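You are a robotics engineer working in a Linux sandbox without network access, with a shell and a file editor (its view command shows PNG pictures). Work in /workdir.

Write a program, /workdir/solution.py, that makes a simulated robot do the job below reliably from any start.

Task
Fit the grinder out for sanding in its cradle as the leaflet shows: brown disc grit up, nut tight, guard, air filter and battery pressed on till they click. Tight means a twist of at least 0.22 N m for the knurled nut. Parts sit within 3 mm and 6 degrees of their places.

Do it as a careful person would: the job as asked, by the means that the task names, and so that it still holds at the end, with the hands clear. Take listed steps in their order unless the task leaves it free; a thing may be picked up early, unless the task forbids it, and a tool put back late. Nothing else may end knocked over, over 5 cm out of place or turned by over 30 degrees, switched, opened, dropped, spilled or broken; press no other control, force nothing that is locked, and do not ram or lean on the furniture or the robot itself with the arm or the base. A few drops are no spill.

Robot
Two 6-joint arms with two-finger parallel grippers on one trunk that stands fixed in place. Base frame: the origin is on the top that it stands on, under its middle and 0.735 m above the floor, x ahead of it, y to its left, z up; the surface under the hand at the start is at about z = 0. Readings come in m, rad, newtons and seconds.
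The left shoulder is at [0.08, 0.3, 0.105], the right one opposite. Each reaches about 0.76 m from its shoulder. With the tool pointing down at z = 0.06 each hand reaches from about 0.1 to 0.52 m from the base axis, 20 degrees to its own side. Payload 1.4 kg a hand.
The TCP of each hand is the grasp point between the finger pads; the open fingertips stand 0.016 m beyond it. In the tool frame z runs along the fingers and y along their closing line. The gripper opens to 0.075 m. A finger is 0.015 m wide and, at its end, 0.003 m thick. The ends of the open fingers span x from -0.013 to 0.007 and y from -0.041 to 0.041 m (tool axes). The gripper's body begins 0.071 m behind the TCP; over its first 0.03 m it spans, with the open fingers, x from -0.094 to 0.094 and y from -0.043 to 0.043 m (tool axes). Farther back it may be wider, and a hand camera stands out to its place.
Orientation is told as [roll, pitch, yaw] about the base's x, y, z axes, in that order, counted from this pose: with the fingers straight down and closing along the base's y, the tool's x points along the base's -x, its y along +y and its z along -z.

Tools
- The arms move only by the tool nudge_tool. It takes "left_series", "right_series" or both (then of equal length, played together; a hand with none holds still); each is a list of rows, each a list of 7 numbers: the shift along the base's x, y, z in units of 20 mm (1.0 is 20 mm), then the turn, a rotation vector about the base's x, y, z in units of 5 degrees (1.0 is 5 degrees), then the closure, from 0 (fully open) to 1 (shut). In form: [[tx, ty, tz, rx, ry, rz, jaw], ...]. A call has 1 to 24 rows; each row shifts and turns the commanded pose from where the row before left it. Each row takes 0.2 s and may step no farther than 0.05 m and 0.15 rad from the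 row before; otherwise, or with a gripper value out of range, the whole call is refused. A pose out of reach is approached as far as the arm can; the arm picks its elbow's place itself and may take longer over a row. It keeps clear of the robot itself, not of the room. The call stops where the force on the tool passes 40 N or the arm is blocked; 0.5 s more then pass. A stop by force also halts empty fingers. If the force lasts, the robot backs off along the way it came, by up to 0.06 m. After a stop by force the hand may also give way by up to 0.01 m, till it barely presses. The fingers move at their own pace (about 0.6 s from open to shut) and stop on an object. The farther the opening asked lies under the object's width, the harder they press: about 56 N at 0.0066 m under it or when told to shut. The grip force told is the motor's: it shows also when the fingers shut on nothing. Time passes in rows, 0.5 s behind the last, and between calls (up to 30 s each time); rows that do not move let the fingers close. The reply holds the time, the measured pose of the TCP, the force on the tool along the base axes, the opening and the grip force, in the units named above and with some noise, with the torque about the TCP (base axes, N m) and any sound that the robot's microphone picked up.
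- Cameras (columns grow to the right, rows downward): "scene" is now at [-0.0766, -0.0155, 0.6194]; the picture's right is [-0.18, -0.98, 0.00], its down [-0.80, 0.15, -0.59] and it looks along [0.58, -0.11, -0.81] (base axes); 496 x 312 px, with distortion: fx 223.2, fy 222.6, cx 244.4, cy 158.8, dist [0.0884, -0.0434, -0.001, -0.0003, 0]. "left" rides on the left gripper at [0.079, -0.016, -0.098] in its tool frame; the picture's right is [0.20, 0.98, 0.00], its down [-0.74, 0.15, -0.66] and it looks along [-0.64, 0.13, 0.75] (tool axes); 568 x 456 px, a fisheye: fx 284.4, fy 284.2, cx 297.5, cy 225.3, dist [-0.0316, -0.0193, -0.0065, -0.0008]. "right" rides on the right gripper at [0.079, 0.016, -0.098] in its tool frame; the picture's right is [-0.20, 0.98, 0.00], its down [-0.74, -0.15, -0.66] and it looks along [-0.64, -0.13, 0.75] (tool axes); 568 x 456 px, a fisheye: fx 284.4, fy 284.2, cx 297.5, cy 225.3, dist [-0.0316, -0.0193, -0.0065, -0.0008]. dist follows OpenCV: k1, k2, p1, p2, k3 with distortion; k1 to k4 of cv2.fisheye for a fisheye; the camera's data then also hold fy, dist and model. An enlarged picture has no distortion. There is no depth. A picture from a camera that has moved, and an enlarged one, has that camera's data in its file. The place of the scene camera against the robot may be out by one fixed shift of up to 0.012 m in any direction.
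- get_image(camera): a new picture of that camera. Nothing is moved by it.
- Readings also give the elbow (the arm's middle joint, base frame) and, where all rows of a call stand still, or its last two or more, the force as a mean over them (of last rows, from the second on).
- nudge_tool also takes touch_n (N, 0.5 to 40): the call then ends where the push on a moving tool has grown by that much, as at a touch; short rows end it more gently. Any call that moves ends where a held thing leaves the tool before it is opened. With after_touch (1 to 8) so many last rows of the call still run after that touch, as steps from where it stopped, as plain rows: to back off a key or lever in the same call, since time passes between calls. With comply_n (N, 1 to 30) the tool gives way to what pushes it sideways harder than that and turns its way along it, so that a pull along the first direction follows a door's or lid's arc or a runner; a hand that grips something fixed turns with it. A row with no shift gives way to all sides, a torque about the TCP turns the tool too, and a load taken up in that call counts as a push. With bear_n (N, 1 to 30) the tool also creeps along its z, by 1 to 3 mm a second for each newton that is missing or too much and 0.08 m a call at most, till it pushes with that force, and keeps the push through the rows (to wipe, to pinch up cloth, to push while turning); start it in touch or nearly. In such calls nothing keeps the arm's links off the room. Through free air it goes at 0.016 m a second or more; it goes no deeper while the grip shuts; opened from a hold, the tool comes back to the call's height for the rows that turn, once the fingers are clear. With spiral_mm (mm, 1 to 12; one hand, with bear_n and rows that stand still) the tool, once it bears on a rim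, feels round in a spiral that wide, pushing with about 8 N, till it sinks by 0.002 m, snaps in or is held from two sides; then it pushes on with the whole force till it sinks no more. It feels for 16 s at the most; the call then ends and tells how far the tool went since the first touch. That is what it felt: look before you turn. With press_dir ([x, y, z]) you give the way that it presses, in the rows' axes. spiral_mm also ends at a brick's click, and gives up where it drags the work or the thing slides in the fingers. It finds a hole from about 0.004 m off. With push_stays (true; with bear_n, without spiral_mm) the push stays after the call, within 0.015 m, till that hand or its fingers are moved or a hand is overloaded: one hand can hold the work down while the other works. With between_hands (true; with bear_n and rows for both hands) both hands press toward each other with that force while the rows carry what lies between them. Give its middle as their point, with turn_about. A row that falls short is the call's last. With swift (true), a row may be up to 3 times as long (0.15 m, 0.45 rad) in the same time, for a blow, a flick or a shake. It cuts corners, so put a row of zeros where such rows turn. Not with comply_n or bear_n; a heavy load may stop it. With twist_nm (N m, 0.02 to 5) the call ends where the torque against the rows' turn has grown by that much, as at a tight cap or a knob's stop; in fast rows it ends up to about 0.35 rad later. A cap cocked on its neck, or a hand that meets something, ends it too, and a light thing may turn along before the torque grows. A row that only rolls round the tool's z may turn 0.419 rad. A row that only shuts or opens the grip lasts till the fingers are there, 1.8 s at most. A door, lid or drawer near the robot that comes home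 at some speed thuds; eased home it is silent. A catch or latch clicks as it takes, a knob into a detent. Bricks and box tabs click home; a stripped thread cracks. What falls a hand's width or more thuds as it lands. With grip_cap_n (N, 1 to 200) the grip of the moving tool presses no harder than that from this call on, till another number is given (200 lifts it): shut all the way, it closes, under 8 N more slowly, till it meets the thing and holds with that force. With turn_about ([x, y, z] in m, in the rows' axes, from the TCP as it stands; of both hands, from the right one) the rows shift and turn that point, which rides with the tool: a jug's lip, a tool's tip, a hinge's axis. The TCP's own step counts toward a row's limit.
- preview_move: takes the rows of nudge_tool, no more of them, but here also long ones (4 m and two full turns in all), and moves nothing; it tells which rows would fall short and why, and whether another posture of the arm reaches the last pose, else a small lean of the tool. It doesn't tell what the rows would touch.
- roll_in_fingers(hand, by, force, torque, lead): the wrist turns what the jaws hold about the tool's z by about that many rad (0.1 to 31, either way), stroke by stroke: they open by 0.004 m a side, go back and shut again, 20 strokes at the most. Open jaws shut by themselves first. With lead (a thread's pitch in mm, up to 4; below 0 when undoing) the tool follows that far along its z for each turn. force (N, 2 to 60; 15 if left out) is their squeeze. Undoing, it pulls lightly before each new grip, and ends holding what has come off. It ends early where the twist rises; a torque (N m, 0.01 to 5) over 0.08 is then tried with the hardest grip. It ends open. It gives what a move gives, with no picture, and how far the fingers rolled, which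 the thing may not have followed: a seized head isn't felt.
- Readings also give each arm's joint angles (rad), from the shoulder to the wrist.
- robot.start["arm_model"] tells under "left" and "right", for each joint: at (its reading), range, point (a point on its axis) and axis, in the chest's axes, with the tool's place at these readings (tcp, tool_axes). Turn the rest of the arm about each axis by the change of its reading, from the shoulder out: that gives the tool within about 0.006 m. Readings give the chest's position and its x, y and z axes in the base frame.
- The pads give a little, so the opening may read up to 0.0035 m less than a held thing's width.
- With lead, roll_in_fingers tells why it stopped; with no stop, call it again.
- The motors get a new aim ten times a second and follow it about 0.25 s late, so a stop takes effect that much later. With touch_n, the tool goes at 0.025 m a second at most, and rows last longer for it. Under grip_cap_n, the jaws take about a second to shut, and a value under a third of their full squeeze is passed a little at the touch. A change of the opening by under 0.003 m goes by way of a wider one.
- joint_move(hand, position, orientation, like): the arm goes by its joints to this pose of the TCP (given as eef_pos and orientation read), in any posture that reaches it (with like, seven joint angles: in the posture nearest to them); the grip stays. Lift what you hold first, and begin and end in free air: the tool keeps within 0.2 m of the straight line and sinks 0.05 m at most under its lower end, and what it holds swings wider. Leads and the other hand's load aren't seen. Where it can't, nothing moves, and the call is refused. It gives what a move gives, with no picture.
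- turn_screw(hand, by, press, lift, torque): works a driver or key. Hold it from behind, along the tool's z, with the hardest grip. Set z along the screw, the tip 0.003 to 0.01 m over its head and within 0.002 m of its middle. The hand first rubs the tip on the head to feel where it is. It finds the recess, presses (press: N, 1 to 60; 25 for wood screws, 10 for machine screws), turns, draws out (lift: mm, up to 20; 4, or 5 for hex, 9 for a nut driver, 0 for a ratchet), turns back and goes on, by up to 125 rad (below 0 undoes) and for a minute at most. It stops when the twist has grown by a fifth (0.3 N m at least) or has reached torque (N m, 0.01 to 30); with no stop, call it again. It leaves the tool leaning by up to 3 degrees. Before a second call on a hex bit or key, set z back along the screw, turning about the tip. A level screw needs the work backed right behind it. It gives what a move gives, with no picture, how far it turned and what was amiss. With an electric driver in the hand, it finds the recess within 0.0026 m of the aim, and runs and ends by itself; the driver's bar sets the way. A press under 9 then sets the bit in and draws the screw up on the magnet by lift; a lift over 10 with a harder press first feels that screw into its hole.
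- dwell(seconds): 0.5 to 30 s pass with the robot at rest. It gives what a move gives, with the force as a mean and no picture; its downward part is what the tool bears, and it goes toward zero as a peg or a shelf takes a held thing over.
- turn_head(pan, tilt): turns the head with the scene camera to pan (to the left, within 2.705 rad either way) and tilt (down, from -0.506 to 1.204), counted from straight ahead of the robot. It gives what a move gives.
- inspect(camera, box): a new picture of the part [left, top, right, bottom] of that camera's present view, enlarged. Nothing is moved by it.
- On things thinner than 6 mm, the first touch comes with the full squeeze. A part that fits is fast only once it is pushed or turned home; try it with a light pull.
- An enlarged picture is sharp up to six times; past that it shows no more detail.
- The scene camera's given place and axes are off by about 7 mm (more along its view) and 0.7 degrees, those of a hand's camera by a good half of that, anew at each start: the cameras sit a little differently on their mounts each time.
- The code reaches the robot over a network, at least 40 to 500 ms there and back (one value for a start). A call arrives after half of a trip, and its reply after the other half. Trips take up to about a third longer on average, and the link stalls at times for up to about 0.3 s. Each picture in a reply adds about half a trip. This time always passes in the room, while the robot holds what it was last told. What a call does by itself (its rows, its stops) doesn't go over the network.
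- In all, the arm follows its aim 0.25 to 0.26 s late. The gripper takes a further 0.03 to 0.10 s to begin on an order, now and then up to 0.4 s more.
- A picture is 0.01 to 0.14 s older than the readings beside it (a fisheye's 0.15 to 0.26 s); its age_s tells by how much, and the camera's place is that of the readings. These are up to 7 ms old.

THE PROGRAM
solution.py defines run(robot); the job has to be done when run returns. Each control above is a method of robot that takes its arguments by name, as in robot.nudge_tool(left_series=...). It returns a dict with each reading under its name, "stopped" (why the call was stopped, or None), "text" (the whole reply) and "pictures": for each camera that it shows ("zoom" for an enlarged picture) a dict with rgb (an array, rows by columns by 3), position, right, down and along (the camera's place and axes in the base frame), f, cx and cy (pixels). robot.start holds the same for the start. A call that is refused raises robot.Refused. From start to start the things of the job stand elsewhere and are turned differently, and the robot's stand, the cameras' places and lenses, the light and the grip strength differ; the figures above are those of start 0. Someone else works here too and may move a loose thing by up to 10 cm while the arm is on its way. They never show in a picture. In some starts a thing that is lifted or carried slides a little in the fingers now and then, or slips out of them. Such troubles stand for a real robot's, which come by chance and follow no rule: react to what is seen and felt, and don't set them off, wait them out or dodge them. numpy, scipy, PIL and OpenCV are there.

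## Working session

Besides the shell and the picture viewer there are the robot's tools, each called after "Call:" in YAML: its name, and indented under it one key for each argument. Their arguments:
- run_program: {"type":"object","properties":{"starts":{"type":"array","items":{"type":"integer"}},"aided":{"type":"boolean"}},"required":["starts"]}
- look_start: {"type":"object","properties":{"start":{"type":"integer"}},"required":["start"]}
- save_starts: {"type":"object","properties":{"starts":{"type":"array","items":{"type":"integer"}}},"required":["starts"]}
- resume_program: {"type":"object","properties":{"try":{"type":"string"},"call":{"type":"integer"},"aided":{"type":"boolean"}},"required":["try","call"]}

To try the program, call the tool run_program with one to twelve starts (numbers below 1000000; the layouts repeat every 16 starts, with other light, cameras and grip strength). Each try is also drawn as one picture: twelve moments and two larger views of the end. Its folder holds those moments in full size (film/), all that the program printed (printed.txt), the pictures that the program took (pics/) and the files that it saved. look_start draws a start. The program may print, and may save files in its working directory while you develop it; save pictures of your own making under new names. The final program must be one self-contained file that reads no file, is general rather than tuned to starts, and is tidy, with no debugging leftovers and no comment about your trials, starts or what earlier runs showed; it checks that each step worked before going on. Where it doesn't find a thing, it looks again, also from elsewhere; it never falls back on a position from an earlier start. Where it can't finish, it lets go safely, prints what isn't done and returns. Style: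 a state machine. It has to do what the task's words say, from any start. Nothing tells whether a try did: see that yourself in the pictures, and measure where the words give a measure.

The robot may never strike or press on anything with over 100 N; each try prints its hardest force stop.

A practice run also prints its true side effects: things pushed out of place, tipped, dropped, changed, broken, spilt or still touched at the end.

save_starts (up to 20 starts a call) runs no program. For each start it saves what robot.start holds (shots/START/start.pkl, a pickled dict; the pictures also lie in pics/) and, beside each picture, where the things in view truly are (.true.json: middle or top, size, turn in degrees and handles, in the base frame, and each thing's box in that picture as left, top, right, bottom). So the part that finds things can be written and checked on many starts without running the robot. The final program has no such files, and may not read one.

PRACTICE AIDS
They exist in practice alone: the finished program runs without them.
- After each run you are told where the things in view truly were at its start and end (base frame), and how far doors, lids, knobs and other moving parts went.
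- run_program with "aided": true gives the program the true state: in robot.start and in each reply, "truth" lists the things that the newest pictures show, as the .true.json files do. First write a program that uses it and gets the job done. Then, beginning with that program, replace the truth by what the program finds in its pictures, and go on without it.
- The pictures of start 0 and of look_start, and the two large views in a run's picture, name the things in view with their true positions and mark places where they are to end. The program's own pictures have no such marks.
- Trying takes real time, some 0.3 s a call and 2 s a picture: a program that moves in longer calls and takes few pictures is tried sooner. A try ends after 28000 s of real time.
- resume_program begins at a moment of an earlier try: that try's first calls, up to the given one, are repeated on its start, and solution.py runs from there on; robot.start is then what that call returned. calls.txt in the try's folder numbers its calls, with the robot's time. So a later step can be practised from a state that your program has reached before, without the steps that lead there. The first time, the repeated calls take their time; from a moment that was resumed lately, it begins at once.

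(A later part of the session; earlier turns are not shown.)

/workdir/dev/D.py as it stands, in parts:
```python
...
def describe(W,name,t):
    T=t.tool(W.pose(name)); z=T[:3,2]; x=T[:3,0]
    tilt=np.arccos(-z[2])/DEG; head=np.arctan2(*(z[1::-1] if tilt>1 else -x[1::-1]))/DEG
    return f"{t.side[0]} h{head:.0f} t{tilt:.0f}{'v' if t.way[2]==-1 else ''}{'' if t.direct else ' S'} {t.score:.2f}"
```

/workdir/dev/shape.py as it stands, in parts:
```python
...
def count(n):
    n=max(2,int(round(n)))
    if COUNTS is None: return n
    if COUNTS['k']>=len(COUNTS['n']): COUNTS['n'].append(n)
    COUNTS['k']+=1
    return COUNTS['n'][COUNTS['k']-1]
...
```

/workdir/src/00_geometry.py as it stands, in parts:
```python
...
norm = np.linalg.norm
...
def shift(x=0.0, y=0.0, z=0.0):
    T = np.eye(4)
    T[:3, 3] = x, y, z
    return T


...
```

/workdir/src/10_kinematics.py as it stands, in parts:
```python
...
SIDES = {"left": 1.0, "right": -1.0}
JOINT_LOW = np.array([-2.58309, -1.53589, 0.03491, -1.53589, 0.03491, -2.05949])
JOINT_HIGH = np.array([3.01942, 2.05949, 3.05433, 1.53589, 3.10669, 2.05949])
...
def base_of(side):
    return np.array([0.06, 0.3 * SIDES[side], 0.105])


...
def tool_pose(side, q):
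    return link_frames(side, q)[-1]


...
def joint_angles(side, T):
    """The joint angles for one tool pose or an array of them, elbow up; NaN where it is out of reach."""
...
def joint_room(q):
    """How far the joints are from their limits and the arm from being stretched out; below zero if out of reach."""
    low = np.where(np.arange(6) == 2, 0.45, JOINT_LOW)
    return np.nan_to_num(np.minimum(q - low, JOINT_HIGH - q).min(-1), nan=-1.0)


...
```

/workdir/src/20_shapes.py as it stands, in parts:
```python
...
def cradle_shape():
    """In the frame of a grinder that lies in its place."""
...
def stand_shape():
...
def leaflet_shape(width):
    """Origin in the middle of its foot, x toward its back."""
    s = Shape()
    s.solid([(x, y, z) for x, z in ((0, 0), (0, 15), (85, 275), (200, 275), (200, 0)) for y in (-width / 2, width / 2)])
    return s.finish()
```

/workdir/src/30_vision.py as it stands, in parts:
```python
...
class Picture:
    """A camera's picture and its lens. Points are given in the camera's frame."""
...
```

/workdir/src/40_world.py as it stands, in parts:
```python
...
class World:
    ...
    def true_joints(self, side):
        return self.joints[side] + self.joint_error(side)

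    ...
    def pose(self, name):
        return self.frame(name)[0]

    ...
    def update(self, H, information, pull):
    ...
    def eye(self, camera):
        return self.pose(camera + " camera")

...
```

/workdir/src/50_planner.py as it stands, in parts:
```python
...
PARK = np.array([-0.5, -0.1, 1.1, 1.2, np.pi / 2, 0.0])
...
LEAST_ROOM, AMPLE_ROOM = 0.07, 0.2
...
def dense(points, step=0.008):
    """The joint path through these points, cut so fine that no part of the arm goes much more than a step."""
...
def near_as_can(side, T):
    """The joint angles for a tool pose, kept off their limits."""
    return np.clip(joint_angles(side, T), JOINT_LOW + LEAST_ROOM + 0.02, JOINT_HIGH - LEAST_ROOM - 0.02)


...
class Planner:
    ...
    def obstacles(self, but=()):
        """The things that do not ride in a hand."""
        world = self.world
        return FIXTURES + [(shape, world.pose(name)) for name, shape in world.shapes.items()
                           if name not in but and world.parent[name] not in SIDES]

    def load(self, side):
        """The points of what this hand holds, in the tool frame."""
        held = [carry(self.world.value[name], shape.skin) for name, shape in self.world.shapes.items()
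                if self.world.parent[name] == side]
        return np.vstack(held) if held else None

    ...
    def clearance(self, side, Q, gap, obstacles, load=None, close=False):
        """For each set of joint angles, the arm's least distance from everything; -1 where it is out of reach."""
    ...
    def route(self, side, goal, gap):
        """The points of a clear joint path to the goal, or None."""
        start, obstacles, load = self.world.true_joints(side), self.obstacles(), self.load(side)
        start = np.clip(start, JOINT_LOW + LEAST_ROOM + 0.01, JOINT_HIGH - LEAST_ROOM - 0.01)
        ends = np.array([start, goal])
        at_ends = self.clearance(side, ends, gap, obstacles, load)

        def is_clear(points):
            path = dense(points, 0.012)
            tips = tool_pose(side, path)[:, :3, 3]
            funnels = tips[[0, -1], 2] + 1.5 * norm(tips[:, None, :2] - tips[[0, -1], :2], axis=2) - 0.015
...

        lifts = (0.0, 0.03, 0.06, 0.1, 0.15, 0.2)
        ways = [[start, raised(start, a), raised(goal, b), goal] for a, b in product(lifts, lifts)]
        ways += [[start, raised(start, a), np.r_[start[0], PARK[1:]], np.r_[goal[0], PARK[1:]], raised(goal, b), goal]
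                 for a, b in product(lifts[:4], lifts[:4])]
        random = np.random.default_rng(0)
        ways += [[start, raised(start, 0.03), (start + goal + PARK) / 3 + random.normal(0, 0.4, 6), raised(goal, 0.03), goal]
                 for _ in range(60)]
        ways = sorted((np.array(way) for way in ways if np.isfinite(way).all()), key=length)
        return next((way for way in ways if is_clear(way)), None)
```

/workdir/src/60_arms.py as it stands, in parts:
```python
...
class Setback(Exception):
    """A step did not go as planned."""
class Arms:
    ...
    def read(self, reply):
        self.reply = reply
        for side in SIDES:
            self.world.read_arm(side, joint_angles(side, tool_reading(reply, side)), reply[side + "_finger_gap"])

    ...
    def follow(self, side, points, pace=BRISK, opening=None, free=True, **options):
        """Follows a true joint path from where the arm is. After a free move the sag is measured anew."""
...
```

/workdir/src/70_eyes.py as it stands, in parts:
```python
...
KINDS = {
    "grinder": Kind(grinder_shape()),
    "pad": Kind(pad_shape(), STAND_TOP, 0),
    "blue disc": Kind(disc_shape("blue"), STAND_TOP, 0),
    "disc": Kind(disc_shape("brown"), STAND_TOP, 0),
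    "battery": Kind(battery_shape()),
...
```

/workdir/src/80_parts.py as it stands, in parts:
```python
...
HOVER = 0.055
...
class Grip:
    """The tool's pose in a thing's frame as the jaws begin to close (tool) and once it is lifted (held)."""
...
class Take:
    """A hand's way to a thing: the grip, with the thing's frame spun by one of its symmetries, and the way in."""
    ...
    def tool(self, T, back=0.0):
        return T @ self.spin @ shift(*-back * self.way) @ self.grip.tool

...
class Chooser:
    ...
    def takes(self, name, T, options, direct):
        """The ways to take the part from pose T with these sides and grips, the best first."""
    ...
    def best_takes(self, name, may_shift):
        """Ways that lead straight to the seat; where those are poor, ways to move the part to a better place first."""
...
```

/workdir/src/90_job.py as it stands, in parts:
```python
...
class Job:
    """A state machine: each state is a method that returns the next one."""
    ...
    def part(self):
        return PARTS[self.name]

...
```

```bash
cd /workdir; cat src/80_parts.py src/90_job.py
```

```text
# ---------------------------------------------------------------------------------------------------------------------
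# The parts: how they can be held, where they belong, and the choice among the holds
# ---------------------------------------------------------------------------------------------------------------------

SPINDLE_TOP = 0.164
HOVER = 0.055
TILTS = (-30, -15, 0, 10, 18, 25, 32, 39, 46)
GOOD_TAKE = 0.3


@dataclass
class Grip:
    """The tool's pose in a thing's frame as the jaws begin to close (tool) and once it is lifted (held)."""
    tool: np.ndarray
    held: np.ndarray
    width: float
    opening: float
    cost: float


def side_grip(at, heading, tilt, width, opening, cost=0.0):
    """Upright fingers whose lowest corners flank the point at; mm and degrees."""
    t = tilt * DEG
    behind, above = 1.5 + 0.13 * tilt, 16 * np.cos(t) + 5.5 * abs(np.sin(t))
    tool = shift(*np.array(at) * MM) @ turn(2, heading * DEG) @ shift(-behind * MM, 0, above * MM) @ pointing(0, t)
    return Grip(tool, tool, width * MM, opening * MM, cost + abs(tilt - 25) / 400)


def ring_grips(width, tips):
    return [side_grip((0, 0, tips), 0, tilt, width, width + 16) for tilt in TILTS]


def tight_ring_grips(width, tips):
    """Narrowly opened fingers, some falling short of the part's middle, to draw it out of a tight place."""
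    return [side_grip(-np.sign(tilt) * short * circle(1, heading, heading)[0] + tips * EZ, heading, tilt,
                      width - short ** 2 / 20, width + 7 - short // 4, short / 30)
            for heading, tilt, short in product((0, 7.5), range(-42, 49, 6), (0, 4, 8)) if abs(tilt) > 20 or not short]


def guard_grips():
    return [side_grip(57 * circle(1, at, at)[0] + 32 * EZ, at + across, tilt, 2, 24)
            for at, across, tilt in product(range(-72, 73, 18), (-90, 90), TILTS[2:])]


def battery_grips():
    return ([side_grip((4, 0, 74), heading, tilt, 62.6, 75) for heading, tilt in product((0, 180), TILTS)]
            + [side_grip((5.5, 0, 83), heading, tilt, 44.1, 58, 0.1) for heading, tilt in product((-90, 90), TILTS)])


def rim_grips(height, thickness):
    """One finger over a disc's rim and one under it. Near the table the hand has to dip, and the disc dips with it."""
    grips = []
    for dip, slant, roll in product((0, 16, 24, 32, 40), range(-60, 61, 20), (-90, 90)):
        pinch = shift(-0.042, 0, height * MM) @ turn(2, slant * DEG)
        tool, held = (pinch @ pointing(0, (90 - angle) * DEG, roll * DEG) @ shift(z=-0.009) for angle in (dip, 0))
        grips.append(Grip(tool, held, thickness * MM, (thickness + 16 + dip * 0.4) * MM, dip / 80))
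    return grips


@dataclass
class Part:
    """seat: its place on the grinder. entry, release: the heights there at which it first touches and is let go.
    It is fitted with one of the grips; the spare grips only serve to move it to a better place."""
    title: str
    seat: tuple
    entry: float
    release: float
    grips: list
    spare_grips: list = ()
    clicks: bool = False

    def at(self, height):
        return shift(*self.seat[:2], height)


PARTS = {
    "guard": Part("guard", (0, 0, 0.106), 0.1217, 0.107, guard_grips(), clicks=True),
    "flange": Part("steel flange", (0, 0, 0.1218), SPINDLE_TOP, 0.126, ring_grips(38, 1), tight_ring_grips(38, 1)),
    "pad": Part("backing pad", (0, 0, 0.1296), SPINDLE_TOP, 0.133, rim_grips(14, 7.5)),
    "disc": Part("brown disc", (0, 0, 0.1476), SPINDLE_TOP, 0.158, rim_grips(0.5, 1)),
    "nut": Part("knurled nut", (0, 0, 0.1487), SPINDLE_TOP, 0.161, ring_grips(39, 2.5), tight_ring_grips(39, 2.5)),
    "filter": Part("air filter", (0.152, 0, 0.0583), 0.0987, 0.059, [side_grip((0, 0, 25), 0, t, 56.8, 75) for t in TILTS],
                   [side_grip((0, 0, 34), 90, t, 41.8, 60, 0.1) for t in TILTS], clicks=True),
    "battery": Part("battery", (0.2404, 0, 0.028), 0.0981, 0.029, battery_grips(), clicks=True),
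}


@dataclass
class Take:
    """A hand's way to a thing: the grip, with the thing's frame spun by one of its symmetries, and the way in."""
    side: str
    grip: Grip
    spin: np.ndarray
    way: np.ndarray
    score: float
    direct: bool

    def tool(self, T, back=0.0):
        return T @ self.spin @ shift(*-back * self.way) @ self.grip.tool

    def way_in(self, T):
        return [self.tool(T, back * HOVER) for back in (0, 0.25, 0.55, 1)]


def spins_of(name):
    count = KINDS[name].symmetry or 24
    return turn(2, np.arange(count) * 2 * np.pi / count)


def raised(heights):
    return np.array([shift(z=height) for height in heights])


def freed(width):
    return min(width + 0.005, FULL_GAP)


class Chooser:
    def __init__(self, world, planner):
        self.world, self.planner = world, planner

    def put_ease(self, name, side, held, width, places, heights):
        """For each of the places, how easily this hold lowers the part through the heights and lets go at the first."""
        poses = places[:, None] @ raised(heights) @ held
        tools = np.concatenate([poses[:, :1], poses, poses[:, :1] @ shift(z=-0.03)], 1)
        gaps = [freed(width), *[width] * len(heights), freed(width)]
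        return self.planner.ease(side, tools, gaps, self.planner.obstacles((name,)))

    def seat_ease(self, name, side, held, width):
        """The same for each spin of the part on its seat."""
        part, top = PARTS[name], max(PARTS[name].entry, SPINDLE_TOP if name == "guard" else 0)
        places = self.world.pose("grinder") @ part.at(0) @ spins_of(name)
        return self.put_ease(name, side, held, width, places, (part.release, (part.release + top) / 2, top + 0.008))

    def seating_grips(self, name):
        """The sides and grips with which the part can be fitted, and how easily."""
        holds = {grip.held.tobytes(): grip for grip in PARTS[name].grips}
        ease = {(side, key): self.seat_ease(name, side, grip.held, grip.width).max()
                for side in SIDES for key, grip in holds.items()}
        options = [(side, grip, ease[side, grip.held.tobytes()]) for side in SIDES for grip in PARTS[name].grips]
        return [option for option in options if option[2] > 0.05]

    def takes(self, name, T, options, direct):
        """The ways to take the part from pose T with these sides and grips, the best first."""
        obstacles, takes = self.planner.obstacles((name,)) + [(KINDS[name].shape, T)], []
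        for side in SIDES:
            some = [Take(side, grip, spin, way, score, direct) for hand, grip, score in options if hand == side
                    for spin in spins_of(name) for way in (grip.tool[:3, 2], -EZ)[:1 if KINDS[name].level else 2]]
            if not some:
                continue
            tools, gaps = np.array([take.way_in(T) for take in some]), [[take.grip.opening] for take in some]
            for take, ease in zip(some, self.planner.ease(side, tools, gaps, obstacles)):
                if ease > 0:
                    take.score = min(ease, take.score) + 0.1 * (ease + take.score) - take.grip.cost
                    takes.append(take)
        return sorted(takes, key=lambda take: -take.score)

    def best_takes(self, name, may_shift):
        """Ways that lead straight to the seat; where those are poor, ways to move the part to a better place first."""
        part, T = PARTS[name], self.world.pose(name)
        takes = self.takes(name, T, self.seating_grips(name), True)
        for grips in (part.grips, part.spare_grips):
            if not takes or (takes[0].score < GOOD_TAKE and may_shift):
                takes += self.takes(name, T, [(side, grip, 0.6) for side in SIDES for grip in grips], False)
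                takes.sort(key=lambda take: -take.score - 0.1 * take.direct)
        return takes

    def resting_place(self, name, side, held, width):
        """A free place on the table to which this hold can bring the part, and from which it is easy to fit."""
        shape, obstacles = KINDS[name].shape, self.planner.obstacles((name,))
        spots = np.array(lattice(np.arange(0.14, 0.46, 0.04), np.arange(-0.4, 0.25, 0.04), [0.02]))
        room = np.min([spots[:, 2] + 0.13, *(thing.distance(carry(inverse(T), spots), 1.0) for thing, T in obstacles)], 0)
        room -= norm(shape.skin[:, :2], axis=1).max()
        appeal = np.minimum(room, 0.09) - 0.15 * norm(spots[:, :2] - (0.26, -0.12), axis=1)
        options, best = sorted(self.seating_grips(name), key=lambda option: option[1].cost - option[2])[:24], (-9, None)
        spots, appeal = spots[room > 0.02], appeal[room > 0.02]
        for _ in range(min(5, len(spots))):
            spot = spots[appeal.argmax()]
            appeal -= 0.05 * (norm(spots - spot, axis=1) < 0.09)
            places = shift(*spot[:2]) @ turn(2, np.arange(0, 360, 20) * DEG)
            eases = self.put_ease(name, side, held, width, places, (0, 0.025, HOVER))
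            for k in np.argsort(-eases)[:len(places) if KINDS[name].symmetry else 1]:
                if eases[k] > max(best[0], 0):
                    takes = self.takes(name, places[k], options, True)
                    best = max(best, (min(eases[k], takes[0].score if takes else -1), places[k]), key=lambda pair: pair[0])
            if best[0] > 0.7:
                break
        return best[1]


# ---------------------------------------------------------------------------------------------------------------------
# The job
# ---------------------------------------------------------------------------------------------------------------------

AT_REST = (spread((0.1, 0.1, 0.01), (0.01, 0.01, 0.1)), spread((6, 6, 0.1), (0.1, 0.1, 6)))
IN_CRADLE = (spread(0.05, 0.03), spread((3, 1, 0.7), (1.5, 0.3, 0.5)))
IN_FINGERS = (spread((0.1, 0.03, 0.1), (0.05, 0.2, 0.05)), spread((4, 0.5, 4), (2, 8, 2)))
MOST_SETBACKS = 8


class Job:
    """A state machine: each state is a method that returns the next one."""

    def __init__(self, robot):
        self.world = World()
        self.arms, self.eyes = Arms(robot, self.world), Eyes(robot, self.world)
        self.planner = Planner(self.world)
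        self.chooser = Chooser(self.world, self.planner)
        self.to_do = list(PARTS)
        self.side, self.take, self.spin = "left", None, np.eye(4)
        self.shifts = self.setbacks = 0

    def run(self):
        state = self.survey
        while state:
            try:
                state = state()
            except Setback as setback:
                state = self.recover(setback)

    @property
    def name(self):
        return self.to_do[0]

    @property
    def part(self):
        return PARTS[self.name]

    # Means that the states share

    def travel(self, side, goal, opening=None):
        """Takes an arm to these joint angles, once the other is out of its way."""
        if side != self.side:
            self.travel(self.side, PARK)
            self.side = side
        if not np.isfinite(goal).all():
            raise Setback("a pose is out of reach")
        way = self.planner.route(side, goal, max(self.world.gap[side], opening or 0))
        if way is None:
            raise Setback("no clear way was found")
        if self.arms.follow(side, way[1:], opening=opening):
            raise Setback("the arm was stopped on its way")

    def look_about(self, picture):
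        """Learns from all the standing things that a picture shows."""
        for name in ("grinder", "cradle", *KINDS.keys() - {"grinder"}):
            if name in self.world.shapes and not self.world.parent[name]:
                if self.eyes.share_in_view(picture.camera, self.eyes.points_of(name), (name,)) > 0.35:
                    self.world.observe(picture, name, GOOD_FIT)

    def hunt(self, names):
        """Looks at the unseen parts of the table, by the scene camera and then by hand, till these things are found."""
        def missing():
            return [name for name in names if name not in self.world.shapes]

        picture = self.eyes.scene_survey()
        if picture:
            self.eyes.search(picture, missing())
        for _ in range(6):
            views = self.eyes.viewpoints(self.planner) if missing() else []
            if not views:
                break
            self.travel(*views[0][1:], FULL_GAP)
            picture = self.eyes.whole(self.side)
            self.look_about(picture)
            self.eyes.search(picture, missing())
        return not missing()

    def upsets_in_hand(self):
        rates = adjoint(inverse(self.world.value[self.name]))
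        return [rates @ upset @ rates.T for upset in IN_FINGERS]

    def check_hold(self):
        if self.world.gap[self.side] < self.take.grip.width - 0.006:
            raise Setback(f"the {self.part.title} is not in the hand")

    def look_at_seat(self, *cameras):
        """Measures the held part against the grinder."""
        world, part = self.world, self.part
        self.check_hold()
        around = carry(world.pose("grinder"), np.array(lattice((-0.03, 0.03), (-0.03, 0.03), (0.09, 0.13))) + (*part.seat[:2], 0))
        for camera in cameras:
            picture = self.eyes.close_up(camera, np.vstack([self.eyes.points_of(self.name), around]))
            if picture:
                world.track(picture, "grinder", IN_CRADLE)
                world.track(picture, self.name, self.upsets_in_hand())

    def tool_over_seat(self, height):
        return self.world.pose("grinder") @ self.part.at(height) @ self.spin @ inverse(self.world.value[self.name])

    def off_seat(self):
        """The part's place against its seat, in the grinder's axes."""
        return self.world.relative(self.name, "grinder")[0][:3, 3] - self.part.seat

    def let_go(self, parent):
        self.world.attach(self.name, parent)
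        self.arms.jaws(self.side, freed(self.world.gap[self.side]))
        self.arms.glide(self.side, self.world.pose(self.side) @ shift(z=-0.035))

    # The states

    def survey(self):
        for side in SIDES:
            self.eyes.mount_hand_camera(side, self.arms.reply)
        for side in SIDES:
            self.arms.follow(side, [np.r_[self.world.joints[side][0], PARK[1:]], PARK])
        self.eyes.mount_scene_camera()
        self.hunt(KINDS)
        return self.find

    def find(self):
        for name in ("grinder", self.name):
            if name not in self.world.shapes and not self.hunt([name]):
                self.eyes.unseen = WORK_AREA.copy()
                raise Setback(f"the {name} was not found")
        return self.approach

    def approach(self):
        world, name = self.world, self.name
        takes = self.chooser.best_takes(name, self.shifts < 2 and not KINDS[name].level)
        if not takes:
            raise Setback(f"the {self.part.title} cannot be gripped where it lies")
        self.take = take = takes[0]
        self.travel(take.side, joint_angles(take.side, take.tool(world.pose(name), HOVER)), take.grip.opening)
        picture = self.eyes.whole(self.side)
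        self.look_about(picture)
        if world.track(picture, name, AT_REST, GOOD_FIT).quality < GOOD_FIT:
            raise Setback(f"the {self.part.title} is no longer where it was")
        return self.grasp

    def grasp(self):
        world, arms, name, side, take = self.world, self.arms, self.name, self.side, self.take
        arms.glide(side, take.tool(world.pose(name), 0.028))
        if world.track(self.eyes.close_up(side, self.eyes.points_of(name)), name, AT_REST).quality < FAIR_FIT:
            raise Setback(f"the {self.part.title} is no longer where it was")
        way = [take.tool(world.pose(name), back) for back in (0.022, 0.015, 0.008, 0)]
        if arms.follow(side, joint_angles(side, np.array(way)), SLOW, free=False):
            raise Setback("the hand was stopped on its way in")
        if KINDS[name].level:
            arms.jaws(side, 0.0, grip_cap_n=10)
            arms.glide(side, shift(z=0.03) @ world.pose(side), SLOW, free=False)
        arms.jaws(side, 0.0, grip_cap_n=200)
        self.check_hold()
        held = take.spin @ take.grip.held
        world.put(name, inverse(held), adjoint(held) @ spread((3, 0.7, 3), (1.5, 4, 1.5)) @ adjoint(held).T, side)
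        return self.lift

    def lift(self):
        world, side = self.world, self.side
        here = world.pose(side)
        ways = [joint_angles(side, np.array([shift(*way * k) @ here for k in (0.02, 0.035, HOVER)])) for way in (EZ, -here[:3, 2])]
        obstacles, load = self.planner.obstacles(), self.planner.load(side)
        way = max(ways, key=lambda Q: min(0.01, self.planner.clearance(side, Q, world.gap[side], obstacles, load).min()))
        self.arms.follow(side, way, STEADY)
        self.check_hold()
        picture = self.eyes.close_up(side, self.eyes.points_of(self.name))
        if world.track(picture, self.name, self.upsets_in_hand()).quality < FAIR_FIT:
            raise Setback(f"the {self.part.title} is not seen in the hand")
        return self.carry if self.take.direct else self.set_aside

    def set_aside(self):
        world, name, side = self.world, self.name, self.side
        self.shifts += 1
        place = self.chooser.resting_place(name, side, inverse(world.value[name]), world.gap[side])
        if place is None:
            raise Setback(f"there is no room to put the {self.part.title} down")
        self.travel(side, joint_angles(side, shift(z=0.03) @ place @ inverse(world.value[name])))
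        self.check_hold()
        world.track(self.eyes.close_up(side, self.eyes.points_of(name)), name, self.upsets_in_hand())
        self.arms.glide(side, shift(z=-0.002) @ place @ inverse(world.value[name]), SLOW, free=False)
        self.let_go(None)
        world.loosen(name, spread(2, 2))
        world.rest(name, place)
        self.arms.glide(side, shift(z=0.02) @ world.pose(side))
        return self.approach

    def carry(self):
        world, name, side, part = self.world, self.name, self.side, self.part
        eases = self.chooser.seat_ease(name, side, inverse(world.value[name]), world.gap[side])
        if eases.max() <= 0:
            raise Setback(f"the {part.title} cannot be fitted as it is held")
        self.spin = spins_of(name)[np.argmax(eases + 0.1 * (np.roll(eases, 1) + np.roll(eases, -1)))]
        top = max(part.entry, SPINDLE_TOP if name == "guard" else 0)
        self.travel(side, near_as_can(side, self.tool_over_seat(top + 0.025)))
        self.look_at_seat("scene", side)
        return self.align

    def align(self):
        side, height = self.side, self.part.entry + 0.004
        self.arms.glide(side, self.tool_over_seat(height + 0.004), SLOW)
        self.look_at_seat(side, "scene")
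        for _ in range(4):
            self.arms.settle(side, self.tool_over_seat(height))
            if norm(self.off_seat()[:2]) < 0.8 * MM:
                break
        self.look_at_seat(side)
        return self.insert

    def insert(self):
        side, part = self.side, self.part
        self.arms.glide(side, self.tool_over_seat(max(part.release, part.entry - 0.008)), SLOW, free=False)
        self.look_at_seat(side)
        return None

    def recover(self, setback):
        print(setback)
        return None


def run(robot):
    Job(robot).run()
```

```bash
cd /workdir; cat go.py build.sh dev/tail0.py dev/tail.py dev/L.py dev/D.py; ls runs; cat runs/010_start2/printed.txt | tail -40
```

```text
#!/usr/bin/env python3
"""go.py [-r run call] [-c 'python code appended'] [-f file]: builds the development solution.py"""
import sys,glob,base64,subprocess
a=sys.argv[1:]; extra=''
while a:
    if a[0]=='-r':
        d=glob.glob(f'/workdir/runs/{a[1]}*')[0]; f=f'{d}/cp/{int(a[2]):03d}.gz'; extra+=f"\nDEV['resume']={base64.b64encode(open(f,'rb').read())!r}\n"; print(d); a=a[3:]
    elif a[0]=='-c': extra+='\n'+a[1]+'\n'; a=a[2:]
    elif a[0]=='-f': extra+='\n'+open(a[1]).read(); a=a[2:]
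open('/tmp/extra.py','w').write(extra); subprocess.run('/workdir/build.sh dev/tail0.py dev/tail.py /tmp/extra.py',shell=True)
#!/bin/sh
# usage: build.sh [extra dev files appended]
cd /workdir; cat src/*.py "$@" > solution.py; python3 -m py_compile solution.py

# ======================================= development harness =======================================
import pickle, time, os, sys, traceback
np.set_printoptions(precision=2, suppress=True, linewidth=200)
class Logged:
    def __init__(s, robot):
        s._r, s.log, s.start, s.Refused, s.n, s.truth = robot, [], robot.start, robot.Refused, 0, {}
        s._add('start', {}, robot.start)
    def _add(s, name, kw, r):
        d = {k: v for k, v in r.items()}
        d['pictures'] = {c: dict(p) for c, p in r.get('pictures', {}).items()}
        s.log.append((name, kw, d))
        for t in r.get('truth') or []: s.truth[t['name']] = t
    def __getattr__(s, name):
        def call(**kw):
            r = getattr(s._r, name)(**kw); s.n += 1; s._add(name, kw, r)
            return r
        return call
    def save(s):
        pickle.dump(s.log, open('log.pkl', 'wb'))
TN={'guard':'black guard','flange':'steel flange','nut':'knurled nut','pad':'red backing pad','disc':'brown sanding disc','blue disc':'blue sanding disc','filter':'orange air filter','battery':'battery pack','grinder':'cordless grinder'}
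DEV={'stop':None,'resume':None,'only':None,'script':None}
_J=[None,None]; _T0=time.time()
def say(*a): print(f"[{_J[1].n:3d} {time.time()-_T0:4.0f}s]",*a,flush=True)
def _overlay(W,pic,name,q):
    if not hasattr(pic,'im'): pic.im=pic.rgb.copy(); pic.n=_J[1].n; pic.k=0
    T=W.relative(name,pic.camera+' camera')[0]
    u=pic.edges_of(W.shape(name),T,W.hider(W.eye(pic.camera),(name,),pic.camera))[0]
    for p in u: cv2.circle(pic.im,tuple(int(round(v*16)) for v in p),10,(0,255,0) if q>=FAIR_FIT else (255,0,255),-1,cv2.LINE_AA,4)
    pic.k+=1; cv2.putText(pic.im,f"{pic.n} {name} {q:.2f}",(3,13*pic.k),0,0.45,(255,255,0),1)
    os.makedirs('ov',exist_ok=True); cv2.imwrite(f"ov/{pic.n:03d}.jpg",pic.im[...,::-1])
def _wrap_fit(m):
    f0=getattr(World,m)
    def f(W,pic,name,*a,**k):
        if W is not _J[0].world: return f0(W,pic,name,*a,**k)
        c=pic.camera+' camera'; before=W.relative(name,c)[0]; fit=f0(W,pic,name,*a,**k); d=to_twist(inverse(before)@W.relative(name,c)[0])
        say(f"    {m} {pic.camera} {name} q{fit.quality:.2f} n{fit.count} d",d[:3]*1000,d[3:]/DEG); _overlay(W,pic,name,fit.quality)
        return fit
    setattr(World,m,f)
for _m in('observe','track'): _wrap_fit(_m)
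def status():
    J,R=_J; o=''
    if J.to_do and J.name in J.world.shapes and 'grinder' in J.world.shapes:
        T,H=J.world.relative(J.name,'grinder'); sd=np.sqrt(np.diag(H@J.world.covariance@H.T))
        if norm(J.off_seat()[:2])<0.03: o+=f" off {J.off_seat()*1000} sd {sd[:3]*1000} lean {lean_of(T)/DEG:.1f} yaw {yaw_of(T)/DEG:.1f}"
        t=R.log[-1][2].get('truth') or []; t=R.truth.get(TN[J.name])
        if t: o+=f" TRUE {np.array(t['centre'])*1000} z{t['foot_top_z'][0]*1000:.0f} tilt {t['tilt']} yaw {t['yaw']}"
    return o+f" gap {J.world.gap[J.side]*1000:.1f} F {np.array(J.arms.reply[J.side+'_force'])}"
def _wrap(cls,m,show):
    f0=getattr(cls,m)
    def f(s,*a,**k):
        r=f0(s,*a,**k); show(s,a,k,r); return r
    setattr(cls,m,f)
_wrap(Job,'look_at_seat',lambda s,a,k,r: say('  seat',status()))
def _played(s,a,k,r):
    txt=[l for l in s.reply['text'].split('\n') if not l.startswith(('left_','right_','clock','chest','head','left joints','right joints'))]
    if r or txt: say('  PLAY',r,txt)
_wrap(Arms,'play',_played)
def checkpoint(state):
    J,R=_J; W=J.world; os.makedirs('cp',exist_ok=True)
    take=J.take and dict(vars(J.take),grip=vars(J.take.grip))
    d=dict(state=state,world={k:v for k,v in vars(W).items() if k!='shapes'},shapes=list(W.shapes),leaf=W.shapes['leaflet'].high[1]*2000 if 'leaflet' in W.shapes else 0,
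      arms={k:v for k,v in vars(J.arms).items() if k not in('robot','world','reply')},unseen=J.eyes.unseen,lens={c:dict(rgb=np.zeros_like(p.rgb),f=p.focal[0],fy=p.focal[1],cx=p.centre[0],cy=p.centre[1],model=p.model,dist=p.dist) for c,p in J.eyes.lens.items()},
      job={k:v for k,v in vars(J).items() if k not in('world','arms','eyes','planner','chooser','take')},take=take,n=R.n,truth=R.truth)
    import gzip; pickle.dump(d,gzip.open(f'cp/{R.n:03d}.gz','wb'))
def restore(blob):
    import gzip,base64
    J,R=_J; d=pickle.loads(gzip.decompress(base64.b64decode(blob))); W=J.world; W.__dict__.update(d['world'])
    W.shapes={n:KINDS[n].shape if n in KINDS else cradle_shape() if n=='cradle' else leaflet_shape(d['leaf']) if n=='leaflet' else stand_shape() for n in d['shapes']}
    J.arms.__dict__.update(d['arms']); J.eyes.unseen=d['unseen']; J.eyes.lens={c:Picture(c,p) for c,p in d['lens'].items()}
    J.__dict__.update(d['job']); R.n=d['n']; R.truth=d['truth']
    if d['take']: J.take=Take(**dict(d['take'],grip=Grip(**d['take']['grip'])))
    return d['state']
def run(robot):
    R=Logged(robot); 
    if DEV['resume']:
        class A0: start=dict(robot.start)
        if 'left_eef_pos' not in robot.start: R.start=dict({s+k:v for s in SIDES for k,v in(('_eef_pos',[.4,0,.1]),('_orientation',[0,0,0]),('_finger_gap',0.07),('_force',[0,0,0]))},text='')
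    J=Job(R); _J[:]=J,R
    if DEV['only']: J.to_do=list(DEV['only'])
    state=getattr(J,restore(DEV['resume'])) if DEV['resume'] else J.survey
    try:
        if DEV['script']: state=DEV['script'](J,state)
        while state:
            checkpoint(state.__name__)
            say('==',state.__name__,J.to_do[:1],J.side,status() if J.to_do else '')
            if DEV['stop'] and DEV['stop'](J,state.__name__): break
            try: state=state()
            except Setback as e: say('SETBACK',e); state=J.recover(e)
    finally: R.save()
import glob,pickle,time,json,os,sys
for _f in sorted(glob.glob('/workdir/src/*.py')): exec(compile(open(_f).read(),_f,'exec'))
np.set_printoptions(precision=4,suppress=True,linewidth=190)
def loadrun(run,start): return pickle.load(open(glob.glob(f'/workdir/runs/{run:03d}_start{start}*/log.pkl')[0],'rb'))
def sheet(ims,cols,out='/tmp/a.png',scale=1):
    h=max(i.shape[0] for i in ims);w=max(i.shape[1] for i in ims);r=(len(ims)+cols-1)//cols
    M=np.zeros((h*r,w*cols,3),np.uint8)
    for k,i in enumerate(ims): M[k//cols*h:k//cols*h+i.shape[0],k%cols*w:k%cols*w+i.shape[1]]=i
    if scale!=1: M=cv2.resize(M,None,fx=scale,fy=scale,interpolation=cv2.INTER_AREA)
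    cv2.imwrite(out,M[...,::-1])
exec(open('/workdir/dev/L.py').read())
TN={'guard':'black guard','flange':'steel flange','nut':'knurled nut','pad':'red backing pad','disc':'brown sanding disc','blue disc':'blue sanding disc','filter':'orange air filter','battery':'battery pack'}
def survey(s):
    L=loadrun(7 if s<24 else 8,s); tr={}
    for n,k,d in L:
        for t in d.get('truth') or []: tr[t['name']]=t
    W=World(); last=[d for n,k,d in L if 'left_eef_pos' in d][-1]
    for h in SIDES: W.read_arm(h,joint_angles(h,tool_reading(last,h)),last[h+'_finger_gap'])
    Z=[d['pictures']['zoom'] for n,k,d in L if n=='inspect']; pic=Picture.joined([Picture('scene',z) for z in Z])
    W.put('scene camera',camera_pose(Z[0]),spread((6,6,12),0.6))
    return W,pic,tr
def true_pose(tr,k):
    t=tr[TN[k]]; return shift(*t['centre'][:2],t['foot_top_z'][0])@turn(2,t['yaw']*DEG)@shift({'guard':-.0095,'battery':-.002}.get(k,0))
def overlay(W,pic,names,im=None,col=(0,255,0)):
    im=pic.rgb.copy() if im is None else im
    for n in names:
        T=W.relative(n,pic.camera+' camera')[0]
        u=pic.edges_of(W.shape(n),T,W.hider(W.eye(pic.camera),(n,),pic.camera))[0]
        for p in u: cv2.circle(im,tuple(int(round(v*16)) for v in p),12,col,-1,cv2.LINE_AA,4)
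    return im
def crop(W,pic,im,X,r=70,k=3):
    u=pic.project(carry(inverse(W.eye(pic.camera)),np.array([X])))[0].astype(int)
    return cv2.resize(np.pad(im,((r,r),(r,r),(0,0)))[u[1]:u[1]+2*r,u[0]:u[0]+2*r],None,fx=k,fy=k,interpolation=cv2.INTER_CUBIC)
def layout(s,done=()):
    W,pic,tr=survey(s); W.joints={h:PARK.copy() for h in SIDES}
    for n in 'left','right': pass
    E=Eyes(None,W); X,shown=E.in_view(pic,TABLE[::3,::3]); E.find_leaflet(pic,pic.colour_layers(X[shown])['white'])
    g=tr['cordless grinder']['centre']; G=shift(0.36,g[1]+0.096)@turn(2,-np.pi/2); C=spread(1,1)
    W.add('grinder',KINDS['grinder'].shape,G,C); W.add('cradle',cradle_shape(),G,C)
    for k in TN:
        T=true_pose(tr,k); W.add(k,KINDS[k].shape,T,C)
        if KINDS[k].level: W.add(k+' stand',stand_shape(),shift(*T[:2,3]),C)
    return W
def describe(W,name,t):
    T=t.tool(W.pose(name)); z=T[:3,2]; x=T[:3,0]
    tilt=np.arccos(-z[2])/DEG; head=np.arctan2(*(z[1::-1] if tilt>1 else -x[1::-1]))/DEG
    return f"{t.side[0]} h{head:.0f} t{tilt:.0f}{'v' if t.way[2]==-1 else ''}{'' if t.direct else ' S'} {t.score:.2f}"
002_start0
003_start0
004_start2
005_start12
006_start28
007_start16
007_start17
007_start18
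007_start19
007_start20
007_start21
007_start22
007_start23
008_start24
008_start25
008_start26
008_start27
008_start28
008_start29
008_start30
008_start31
009_start2
010_start2
[  0    0s] == survey ['guard'] left  gap 75.1 F [ 0.2 -0.2 -0.1]
[  0    1s]     observe left left q0.86 n101 d [-6.44  3.44 11.46] [-0.07  0.1  -0.09]
[  0    1s]     observe right right q0.83 n102 d [-0.11 -1.18 -3.15] [ 0.46  0.1  -0.05]
[ 10   25s]     observe scene grinder q0.70 n588 d [-0.79 -8.52 12.01] [0.25 0.43 0.5 ]
[ 10   25s]     observe scene cradle q0.69 n443 d [-0.81 -1.33 -0.07] [-0.59 -0.23 -0.17]
[ 10   26s]     observe scene pad q0.86 n125 d [ 0.47 -0.56 -0.52] [-0.13  0.26 -0.85]
[ 10   26s]     observe scene blue disc q0.86 n104 d [ 0.27 -0.79  0.34] [ 0.16  0.29 -0.  ]
[ 10   26s]     observe scene disc q0.82 n104 d [-0.9   0.36  0.53] [-0.04 -0.5   0.  ]
[ 10   28s]     observe scene battery q0.79 n265 d [0.01 0.45 0.34] [ 0.05  0.2  -1.96]
[ 10   30s]     observe scene guard q0.81 n219 d [ 0.47 -0.29 -0.49] [0.01 0.03 4.14]
[ 10   31s]     observe scene filter q0.83 n123 d [ 1.06 -0.72 -0.04] [-0.03  0.05  1.25]
[ 10   31s]     observe scene nut q0.85 n71 d [-3.41 -0.26 -0.03] [ 0.02 -0.    0.14]
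[ 10   32s]     observe scene flange q0.72 n109 d [0.8  1.12 0.04] [ 0.   -0.02  0.62]
[ 10   32s] == find ['guard'] left  TRUE [ 259. -251.   27.] z0 tilt 0 yaw -76.0 gap 75.1 F [-2.  -1.4 -3.1]
[ 10   32s] == approach ['guard'] left  TRUE [ 259. -251.   27.] z0 tilt 0 yaw -76.0 gap 75.1 F [-2.  -1.4 -3.1]
[ 10   38s] SETBACK no clear way was found
no clear way was found
```

```bash
cd /workdir; cat > dev/C.py <<'EOF'
exec(open('/workdir/dev/D.py').read())
import gzip
class _FakeRobot:
    start=dict({s+k:v for s in SIDES for k,v in(('_eef_pos',[.4,0.3*SIDES[s],.1]),('_orientation',[0,0,0]),('_finger_gap',0.07),('_force',[0,0,0]))},text='')
def cp(run,call):
    f=glob.glob(f'/workdir/runs/{run}*/cp/{call:03d}.gz')[0]; d=pickle.load(gzip.open(f))
    J=Job(_FakeRobot()); W=J.world; W.__dict__.update(d['world'])
    W.shapes={n:KINDS[n].shape if n in KINDS else cradle_shape() if n=='cradle' else leaflet_shape(d['leaf']) if n=='leaflet' else stand_shape() for n in d['shapes']}
    J.arms.__dict__.update(d['arms']); J.eyes.unseen=d['unseen']; J.eyes.lens={c:Picture(c,p) for c,p in d['lens'].items()}
    J.__dict__.update(d['job']); J.truth=d['truth']
    if d['take']: J.take=Take(**dict(d['take'],grip=Grip(**d['take']['grip'])))
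    return J
EOF
cat > /tmp/t.py <<'EOF'
exec(open('/workdir/dev/C.py').read())
J=cp('010',10); W=J.world; P=J.planner
t=J.chooser.best_takes('guard',True)[0]; print(describe(W,'guard',t))
for side,goal in (('left',PARK),(t.side,joint_angles(t.side,t.tool(W.pose('guard'),HOVER)))):
    st=W.true_joints(side); print(side,st,goal,P.clearance(side,np.array([st,goal]),0.075,P.obstacles()))
    print(tool_pose(side,st)[:3,3],tool_pose(side,goal)[:3,3])
    t0=time.time(); print(P.route(side,goal,0.075),time.time()-t0)
EOF
python3 /tmp/t.py
```

```text
l h-58 t39v 0.98
left [-0.5011 -0.1143  1.0807  1.1981  1.5882 -0.0051] [-0.5    -0.1     1.1     1.2     1.5708  0.    ] [0.025 0.025]
[0.3496 0.4622 0.385 ] [0.3547 0.461  0.3736]
[[-0.5011 -0.1143  1.0807  1.1981  1.5882 -0.0051]
 [-0.5011 -0.1143  1.0807  1.1981  1.5882 -0.0051]
 [-0.5    -0.1     1.1     1.2     1.5708 -0.    ]
 [-0.5    -0.1     1.1     1.2     1.5708  0.    ]] 0.10774421691894531
left [-0.5011 -0.1143  1.0807  1.1981  1.5882 -0.0051] [1.3435 0.8742 0.7606 0.8536 1.7782 0.2633] [0.025 0.016]
[0.3496 0.4622 0.385 ] [ 0.2137 -0.2622  0.1029]
None 0.9573874473571777
```

```bash
cd /workdir; cat >> /tmp/t.py <<'EOF'
side='left'; start=W.true_joints(side)
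def rs(q,by): return near_as_can(side, shift(z=by) @ tool_pose(side, q))
way=np.array([start,np.r_[goal[0],PARK[1:]],rs(goal,0.1),goal]); path=dense(way,0.03)
print(np.c_[tool_pose(side,path)[:,:3,3],P.clearance(side,path,0.075,P.obstacles()),P.clearance(side,path,0.075,[]),joint_room(path)])
for t in J.chooser.best_takes('guard',True)[:12]: print(describe(W,'guard',t))
EOF
python3 /tmp/t.py | tail -75
```

```text
l h-58 t39v 0.98
left [-0.5011 -0.1143  1.0807  1.1981  1.5882 -0.0051] [-0.5    -0.1     1.1     1.2     1.5708  0.    ] [0.025 0.025]
[0.3496 0.4622 0.385 ] [0.3547 0.461  0.3736]
[[-0.5011 -0.1143  1.0807  1.1981  1.5882 -0.0051]
 [-0.5011 -0.1143  1.0807  1.1981  1.5882 -0.0051]
 [-0.5    -0.1     1.1     1.2     1.5708 -0.    ]
 [-0.5    -0.1     1.1     1.2     1.5708  0.    ]] 0.11643362045288086
left [-0.5011 -0.1143  1.0807  1.1981  1.5882 -0.0051] [1.3435 0.8742 0.7606 0.8536 1.7782 0.2633] [0.025 0.016]
[0.3496 0.4622 0.385 ] [ 0.2137 -0.2622  0.1029]
None 1.0747532844543457Traceback (most recent call last):
  File "/tmp/t.py", line 10, in <module>
    way=np.array([start,np.r_[goal[0],PARK[1:]],rs(goal,0.1),goal]); path=dense(way,0.03)
                                                                          ~~~~~^^^^^^^^^^
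  File "/workdir/src/50_planner.py", line 35, in dense
    count = max(1, int(np.ceil(norm((b - a) * JOINT_REACH) / step)))
                   ~~~^^^^^^^^^^^^^^^^^^^^^^^^^^^^^^^^^^^^^^^^^^^^^
ValueError: cannot convert float NaN to integer
```

```bash
cd /workdir; python3 - <<'EOF'
import re
def sub(f,a,b):
    s=open(f).read(); assert s.count(a)==1,(f,a,s.count(a)); open(f,'w').write(s.replace(a,b))
sub('src/10_kinematics.py','''    low = np.where(np.arange(6) == 2, 0.45, JOINT_LOW)
    return np.nan_to_num(np.minimum(q - low, JOINT_HIGH - q).min(-1), nan=-1.0)''','''    room = np.minimum(q - JOINT_LOW, JOINT_HIGH - q).min(-1)
    return np.nan_to_num(np.minimum(room, (q[..., 2] - 0.4) / 2), nan=-1.0)''')
sub('src/50_planner.py','''            return near_as_can(side, shift(z=by) @ tool_pose(side, q))
''','''            upright = near_as_can(side, shift(z=by) @ tool_pose(side, q))
            return upright if joint_room(upright) > LEAST_ROOM else q - 2.2 * by * np.eye(6)[1]
''')
sub('src/50_planner.py','''        ways = sorted((np.array(way) for way in ways if np.isfinite(way).all()), key=length)
        return next((way for way in ways if is_clear(way)), None)''','''        return next((way for way in sorted(map(np.array, ways), key=length) if is_clear(way)), None)''')
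EOF
cat > ed.py <<'EOF'
def sub(f,a,b,n=1):
    f='/workdir/src/'+f if not f.startswith(('/','dev')) else f
    s=open(f).read(); assert s.count(a)==n,(f,a,s.count(a)); open(f,'w').write(s.replace(a,b))
EOF
cat > /tmp/t.py <<'EOF'
exec(open('/workdir/dev/C.py').read())
J=cp('010',10); W=J.world; P=J.planner
for t in J.chooser.best_takes('guard',True)[:12]:
    t0=time.time(); r=P.route(t.side,joint_angles(t.side,t.tool(W.pose('guard'),HOVER)),0.075)
    print(describe(W,'guard',t), r is not None and len(r), time.time()-t0)
EOF
python3 /tmp/t.py
```

```text
l h-58 t39 0.95 False 1.5222561359405518
r h68 t39v 0.89 4 0.1522359848022461
r h68 t39 0.89 4 0.16844511032104492
r h50 t39 0.88 4 0.16805624961853027
r h50 t39v 0.88 4 0.15833449363708496
l h-58 t46v 0.88 False 1.89658522605896
l h-58 t46 0.87 False 1.525566816329956
r h32 t39v 0.86 4 0.15024828910827637
r h32 t39 0.86 4 0.1487436294555664
r h68 t46v 0.67 4 0.14866328239440918
r h68 t46 0.67 4 0.14941954612731934
l h-58 t39v 0.67 False 2.1593360900878906
```

```bash
cd /workdir; cat > /tmp/t.py <<'EOF'
exec(open('/workdir/dev/C.py').read())
J=cp('010',10); W=J.world; P=J.planner
t=J.chooser.best_takes('guard',True)[0]; side=t.side; goal=joint_angles(t.side,t.tool(W.pose('guard'),HOVER)); start=W.true_joints(side)
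way=np.array([start,np.r_[goal[0],PARK[1:]],goal-0.2*np.eye(6)[1],goal]); path=dense(way,0.04)
print(np.c_[tool_pose(side,path)[:,:3,3],P.clearance(side,path,0.075,P.obstacles()),P.clearance(side,path,0.075,[]),joint_room(path)])
print(goal)
EOF
python3 /tmp/t.py
```

```text
[[ 0.3496  0.4622  0.385   0.025   0.025   0.3377]
 [ 0.3615  0.4391  0.3845  0.025   0.025   0.3377]
 [ 0.3717  0.4152  0.384   0.025   0.025   0.3376]
 [ 0.3799  0.3905  0.3836  0.025   0.025   0.3375]
 [ 0.3861  0.3653  0.3831  0.025   0.025   0.3374]
 [ 0.3904  0.3396  0.3826  0.025   0.025   0.3374]
 [ 0.3926  0.3137  0.3821  0.025   0.025   0.3373]
 [ 0.3929  0.2877  0.3817  0.025   0.025   0.3372]
 [ 0.391   0.2617  0.3812  0.025   0.025   0.3371]
 [ 0.3872  0.2359  0.3807  0.025   0.025   0.337 ]
 [ 0.3813  0.2105  0.3802  0.025   0.025   0.337 ]
 [ 0.3735  0.1856  0.3798  0.025   0.025   0.3369]
 [ 0.3638  0.1613  0.3793  0.025   0.025   0.3368]
 [ 0.3521  0.138   0.3788  0.025   0.025   0.3367]
 [ 0.3387  0.1155  0.3783  0.025   0.025   0.3367]
 [ 0.3236  0.0942  0.3778  0.025   0.025   0.3366]
 [ 0.3068  0.0741  0.3774  0.025   0.025   0.3365]
 [ 0.2885  0.0554  0.3769  0.025   0.025   0.3364]
 [ 0.2688  0.0382  0.3764  0.025   0.025   0.3364]
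 [ 0.2478  0.0226  0.3759  0.025   0.025   0.3363]
 [ 0.2256  0.0086  0.3755  0.025   0.025   0.3362]
 [ 0.2024 -0.0036  0.375   0.025   0.025   0.3361]
 [ 0.1783 -0.0139  0.3745  0.025   0.025   0.336 ]
 [ 0.1534 -0.0224  0.374   0.0192  0.025   0.336 ]
 [ 0.128  -0.0288  0.3736 -0.0015  0.025   0.3359]
 [ 0.1362 -0.0552  0.3605  0.0024  0.025   0.3524]
 [ 0.1442 -0.0806  0.3456  0.0148  0.025   0.3548]
 [ 0.1521 -0.1051  0.329   0.0085  0.025   0.3573]
 [ 0.1597 -0.1285  0.3106  0.0073  0.025   0.3597]
 [ 0.1671 -0.1507  0.2906  0.011   0.025   0.3621]
 [ 0.1742 -0.1716  0.269   0.0164  0.025   0.3645]
 [ 0.181  -0.1911  0.246   0.0177  0.025   0.3669]
 [ 0.1875 -0.209   0.2217  0.0172  0.025   0.3694]
 [ 0.1937 -0.2254  0.1961  0.0194  0.025   0.3718]
 [ 0.1947 -0.2302  0.1611  0.0169  0.025   0.3718]
 [ 0.1953 -0.2327  0.1259  0.018   0.025   0.3718]
 [ 0.1953 -0.2329  0.0906  0.0145  0.025   0.3718]]
[1.3669 0.6814 1.1435 0.6675 1.7925 0.2824]
```

```bash
cd /workdir; python3 - <<'EOF'
from ed import sub
sub('80_parts.py','''                    take.score = min(ease, take.score) + 0.1 * (ease + take.score) - take.grip.cost
''','''                    take.score = min(ease, take.score) + 0.1 * (ease + take.score) - take.grip.cost - stretch
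''')
sub('80_parts.py','''            tools, gaps = np.array(''','''            stretch = max(0.0, norm(T[:2, 3] - base_of(side)[:2]) - 0.42)
            tools, gaps = np.array(''')
sub('90_job.py','''        takes = self.chooser.best_takes(name, self.shifts < 2 and not KINDS[name].level)
        if not takes:
            raise Setback(f"the {self.part.title} cannot be gripped where it lies")
        self.take = take = takes[0]
        self.travel(take.side, joint_angles(take.side, take.tool(world.pose(name), HOVER)), take.grip.opening)
''','''        for take in self.chooser.best_takes(name, self.shifts < 2 and not KINDS[name].level)[:12]:
            if self.try_travel(take.side, joint_angles(take.side, take.tool(world.pose(name), HOVER)), take.grip.opening):
                self.take = take
                break
        else:
            raise Setback(f"the {self.part.title} cannot be gripped where it lies")
''')
sub('90_job.py','''    def travel(self, side, goal, opening=None):
        """Takes an arm to these joint angles, once the other is out of its way."""
        if side != self.side:
            self.travel(self.side, PARK)
            self.side = side
        if not np.isfinite(goal).all():
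            raise Setback("a pose is out of reach")
        way = self.planner.route(side, goal, max(self.world.gap[side], opening or 0))
        if way is None:
            raise Setback("no clear way was found")
        if self.arms.follow(side, way[1:], opening=opening):
            raise Setback("the arm was stopped on its way")
''','''    def try_travel(self, side, goal, opening=None):
        """Takes an arm to these joint angles, once the other is out of its way; tells whether there was a clear way."""
        if side != self.side:
            self.park()
            self.side = side
        way = self.planner.route(side, goal, max(self.world.gap[side], opening or 0))
        if way is not None and self.arms.follow(side, way[1:], opening=opening):
            raise Setback("the arm was stopped on its way")
        return way is not None

    def travel(self, side, goal, opening=None):
        if not self.try_travel(side, goal, opening):
            raise Setback("no clear way was found")

    def park(self):
        if np.abs(self.world.true_joints(self.side) - PARK).max() > 0.15:
            self.travel(self.side, PARK)
''')
sub('50_planner.py','''        start, obstacles, load = self.world''','''        if joint_room(goal) <= LEAST_ROOM:
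            return None
        start, obstacles, load = self.world''')
EOF
./go.py -r 010 10
```

```text
/workdir/runs/010_start2
```

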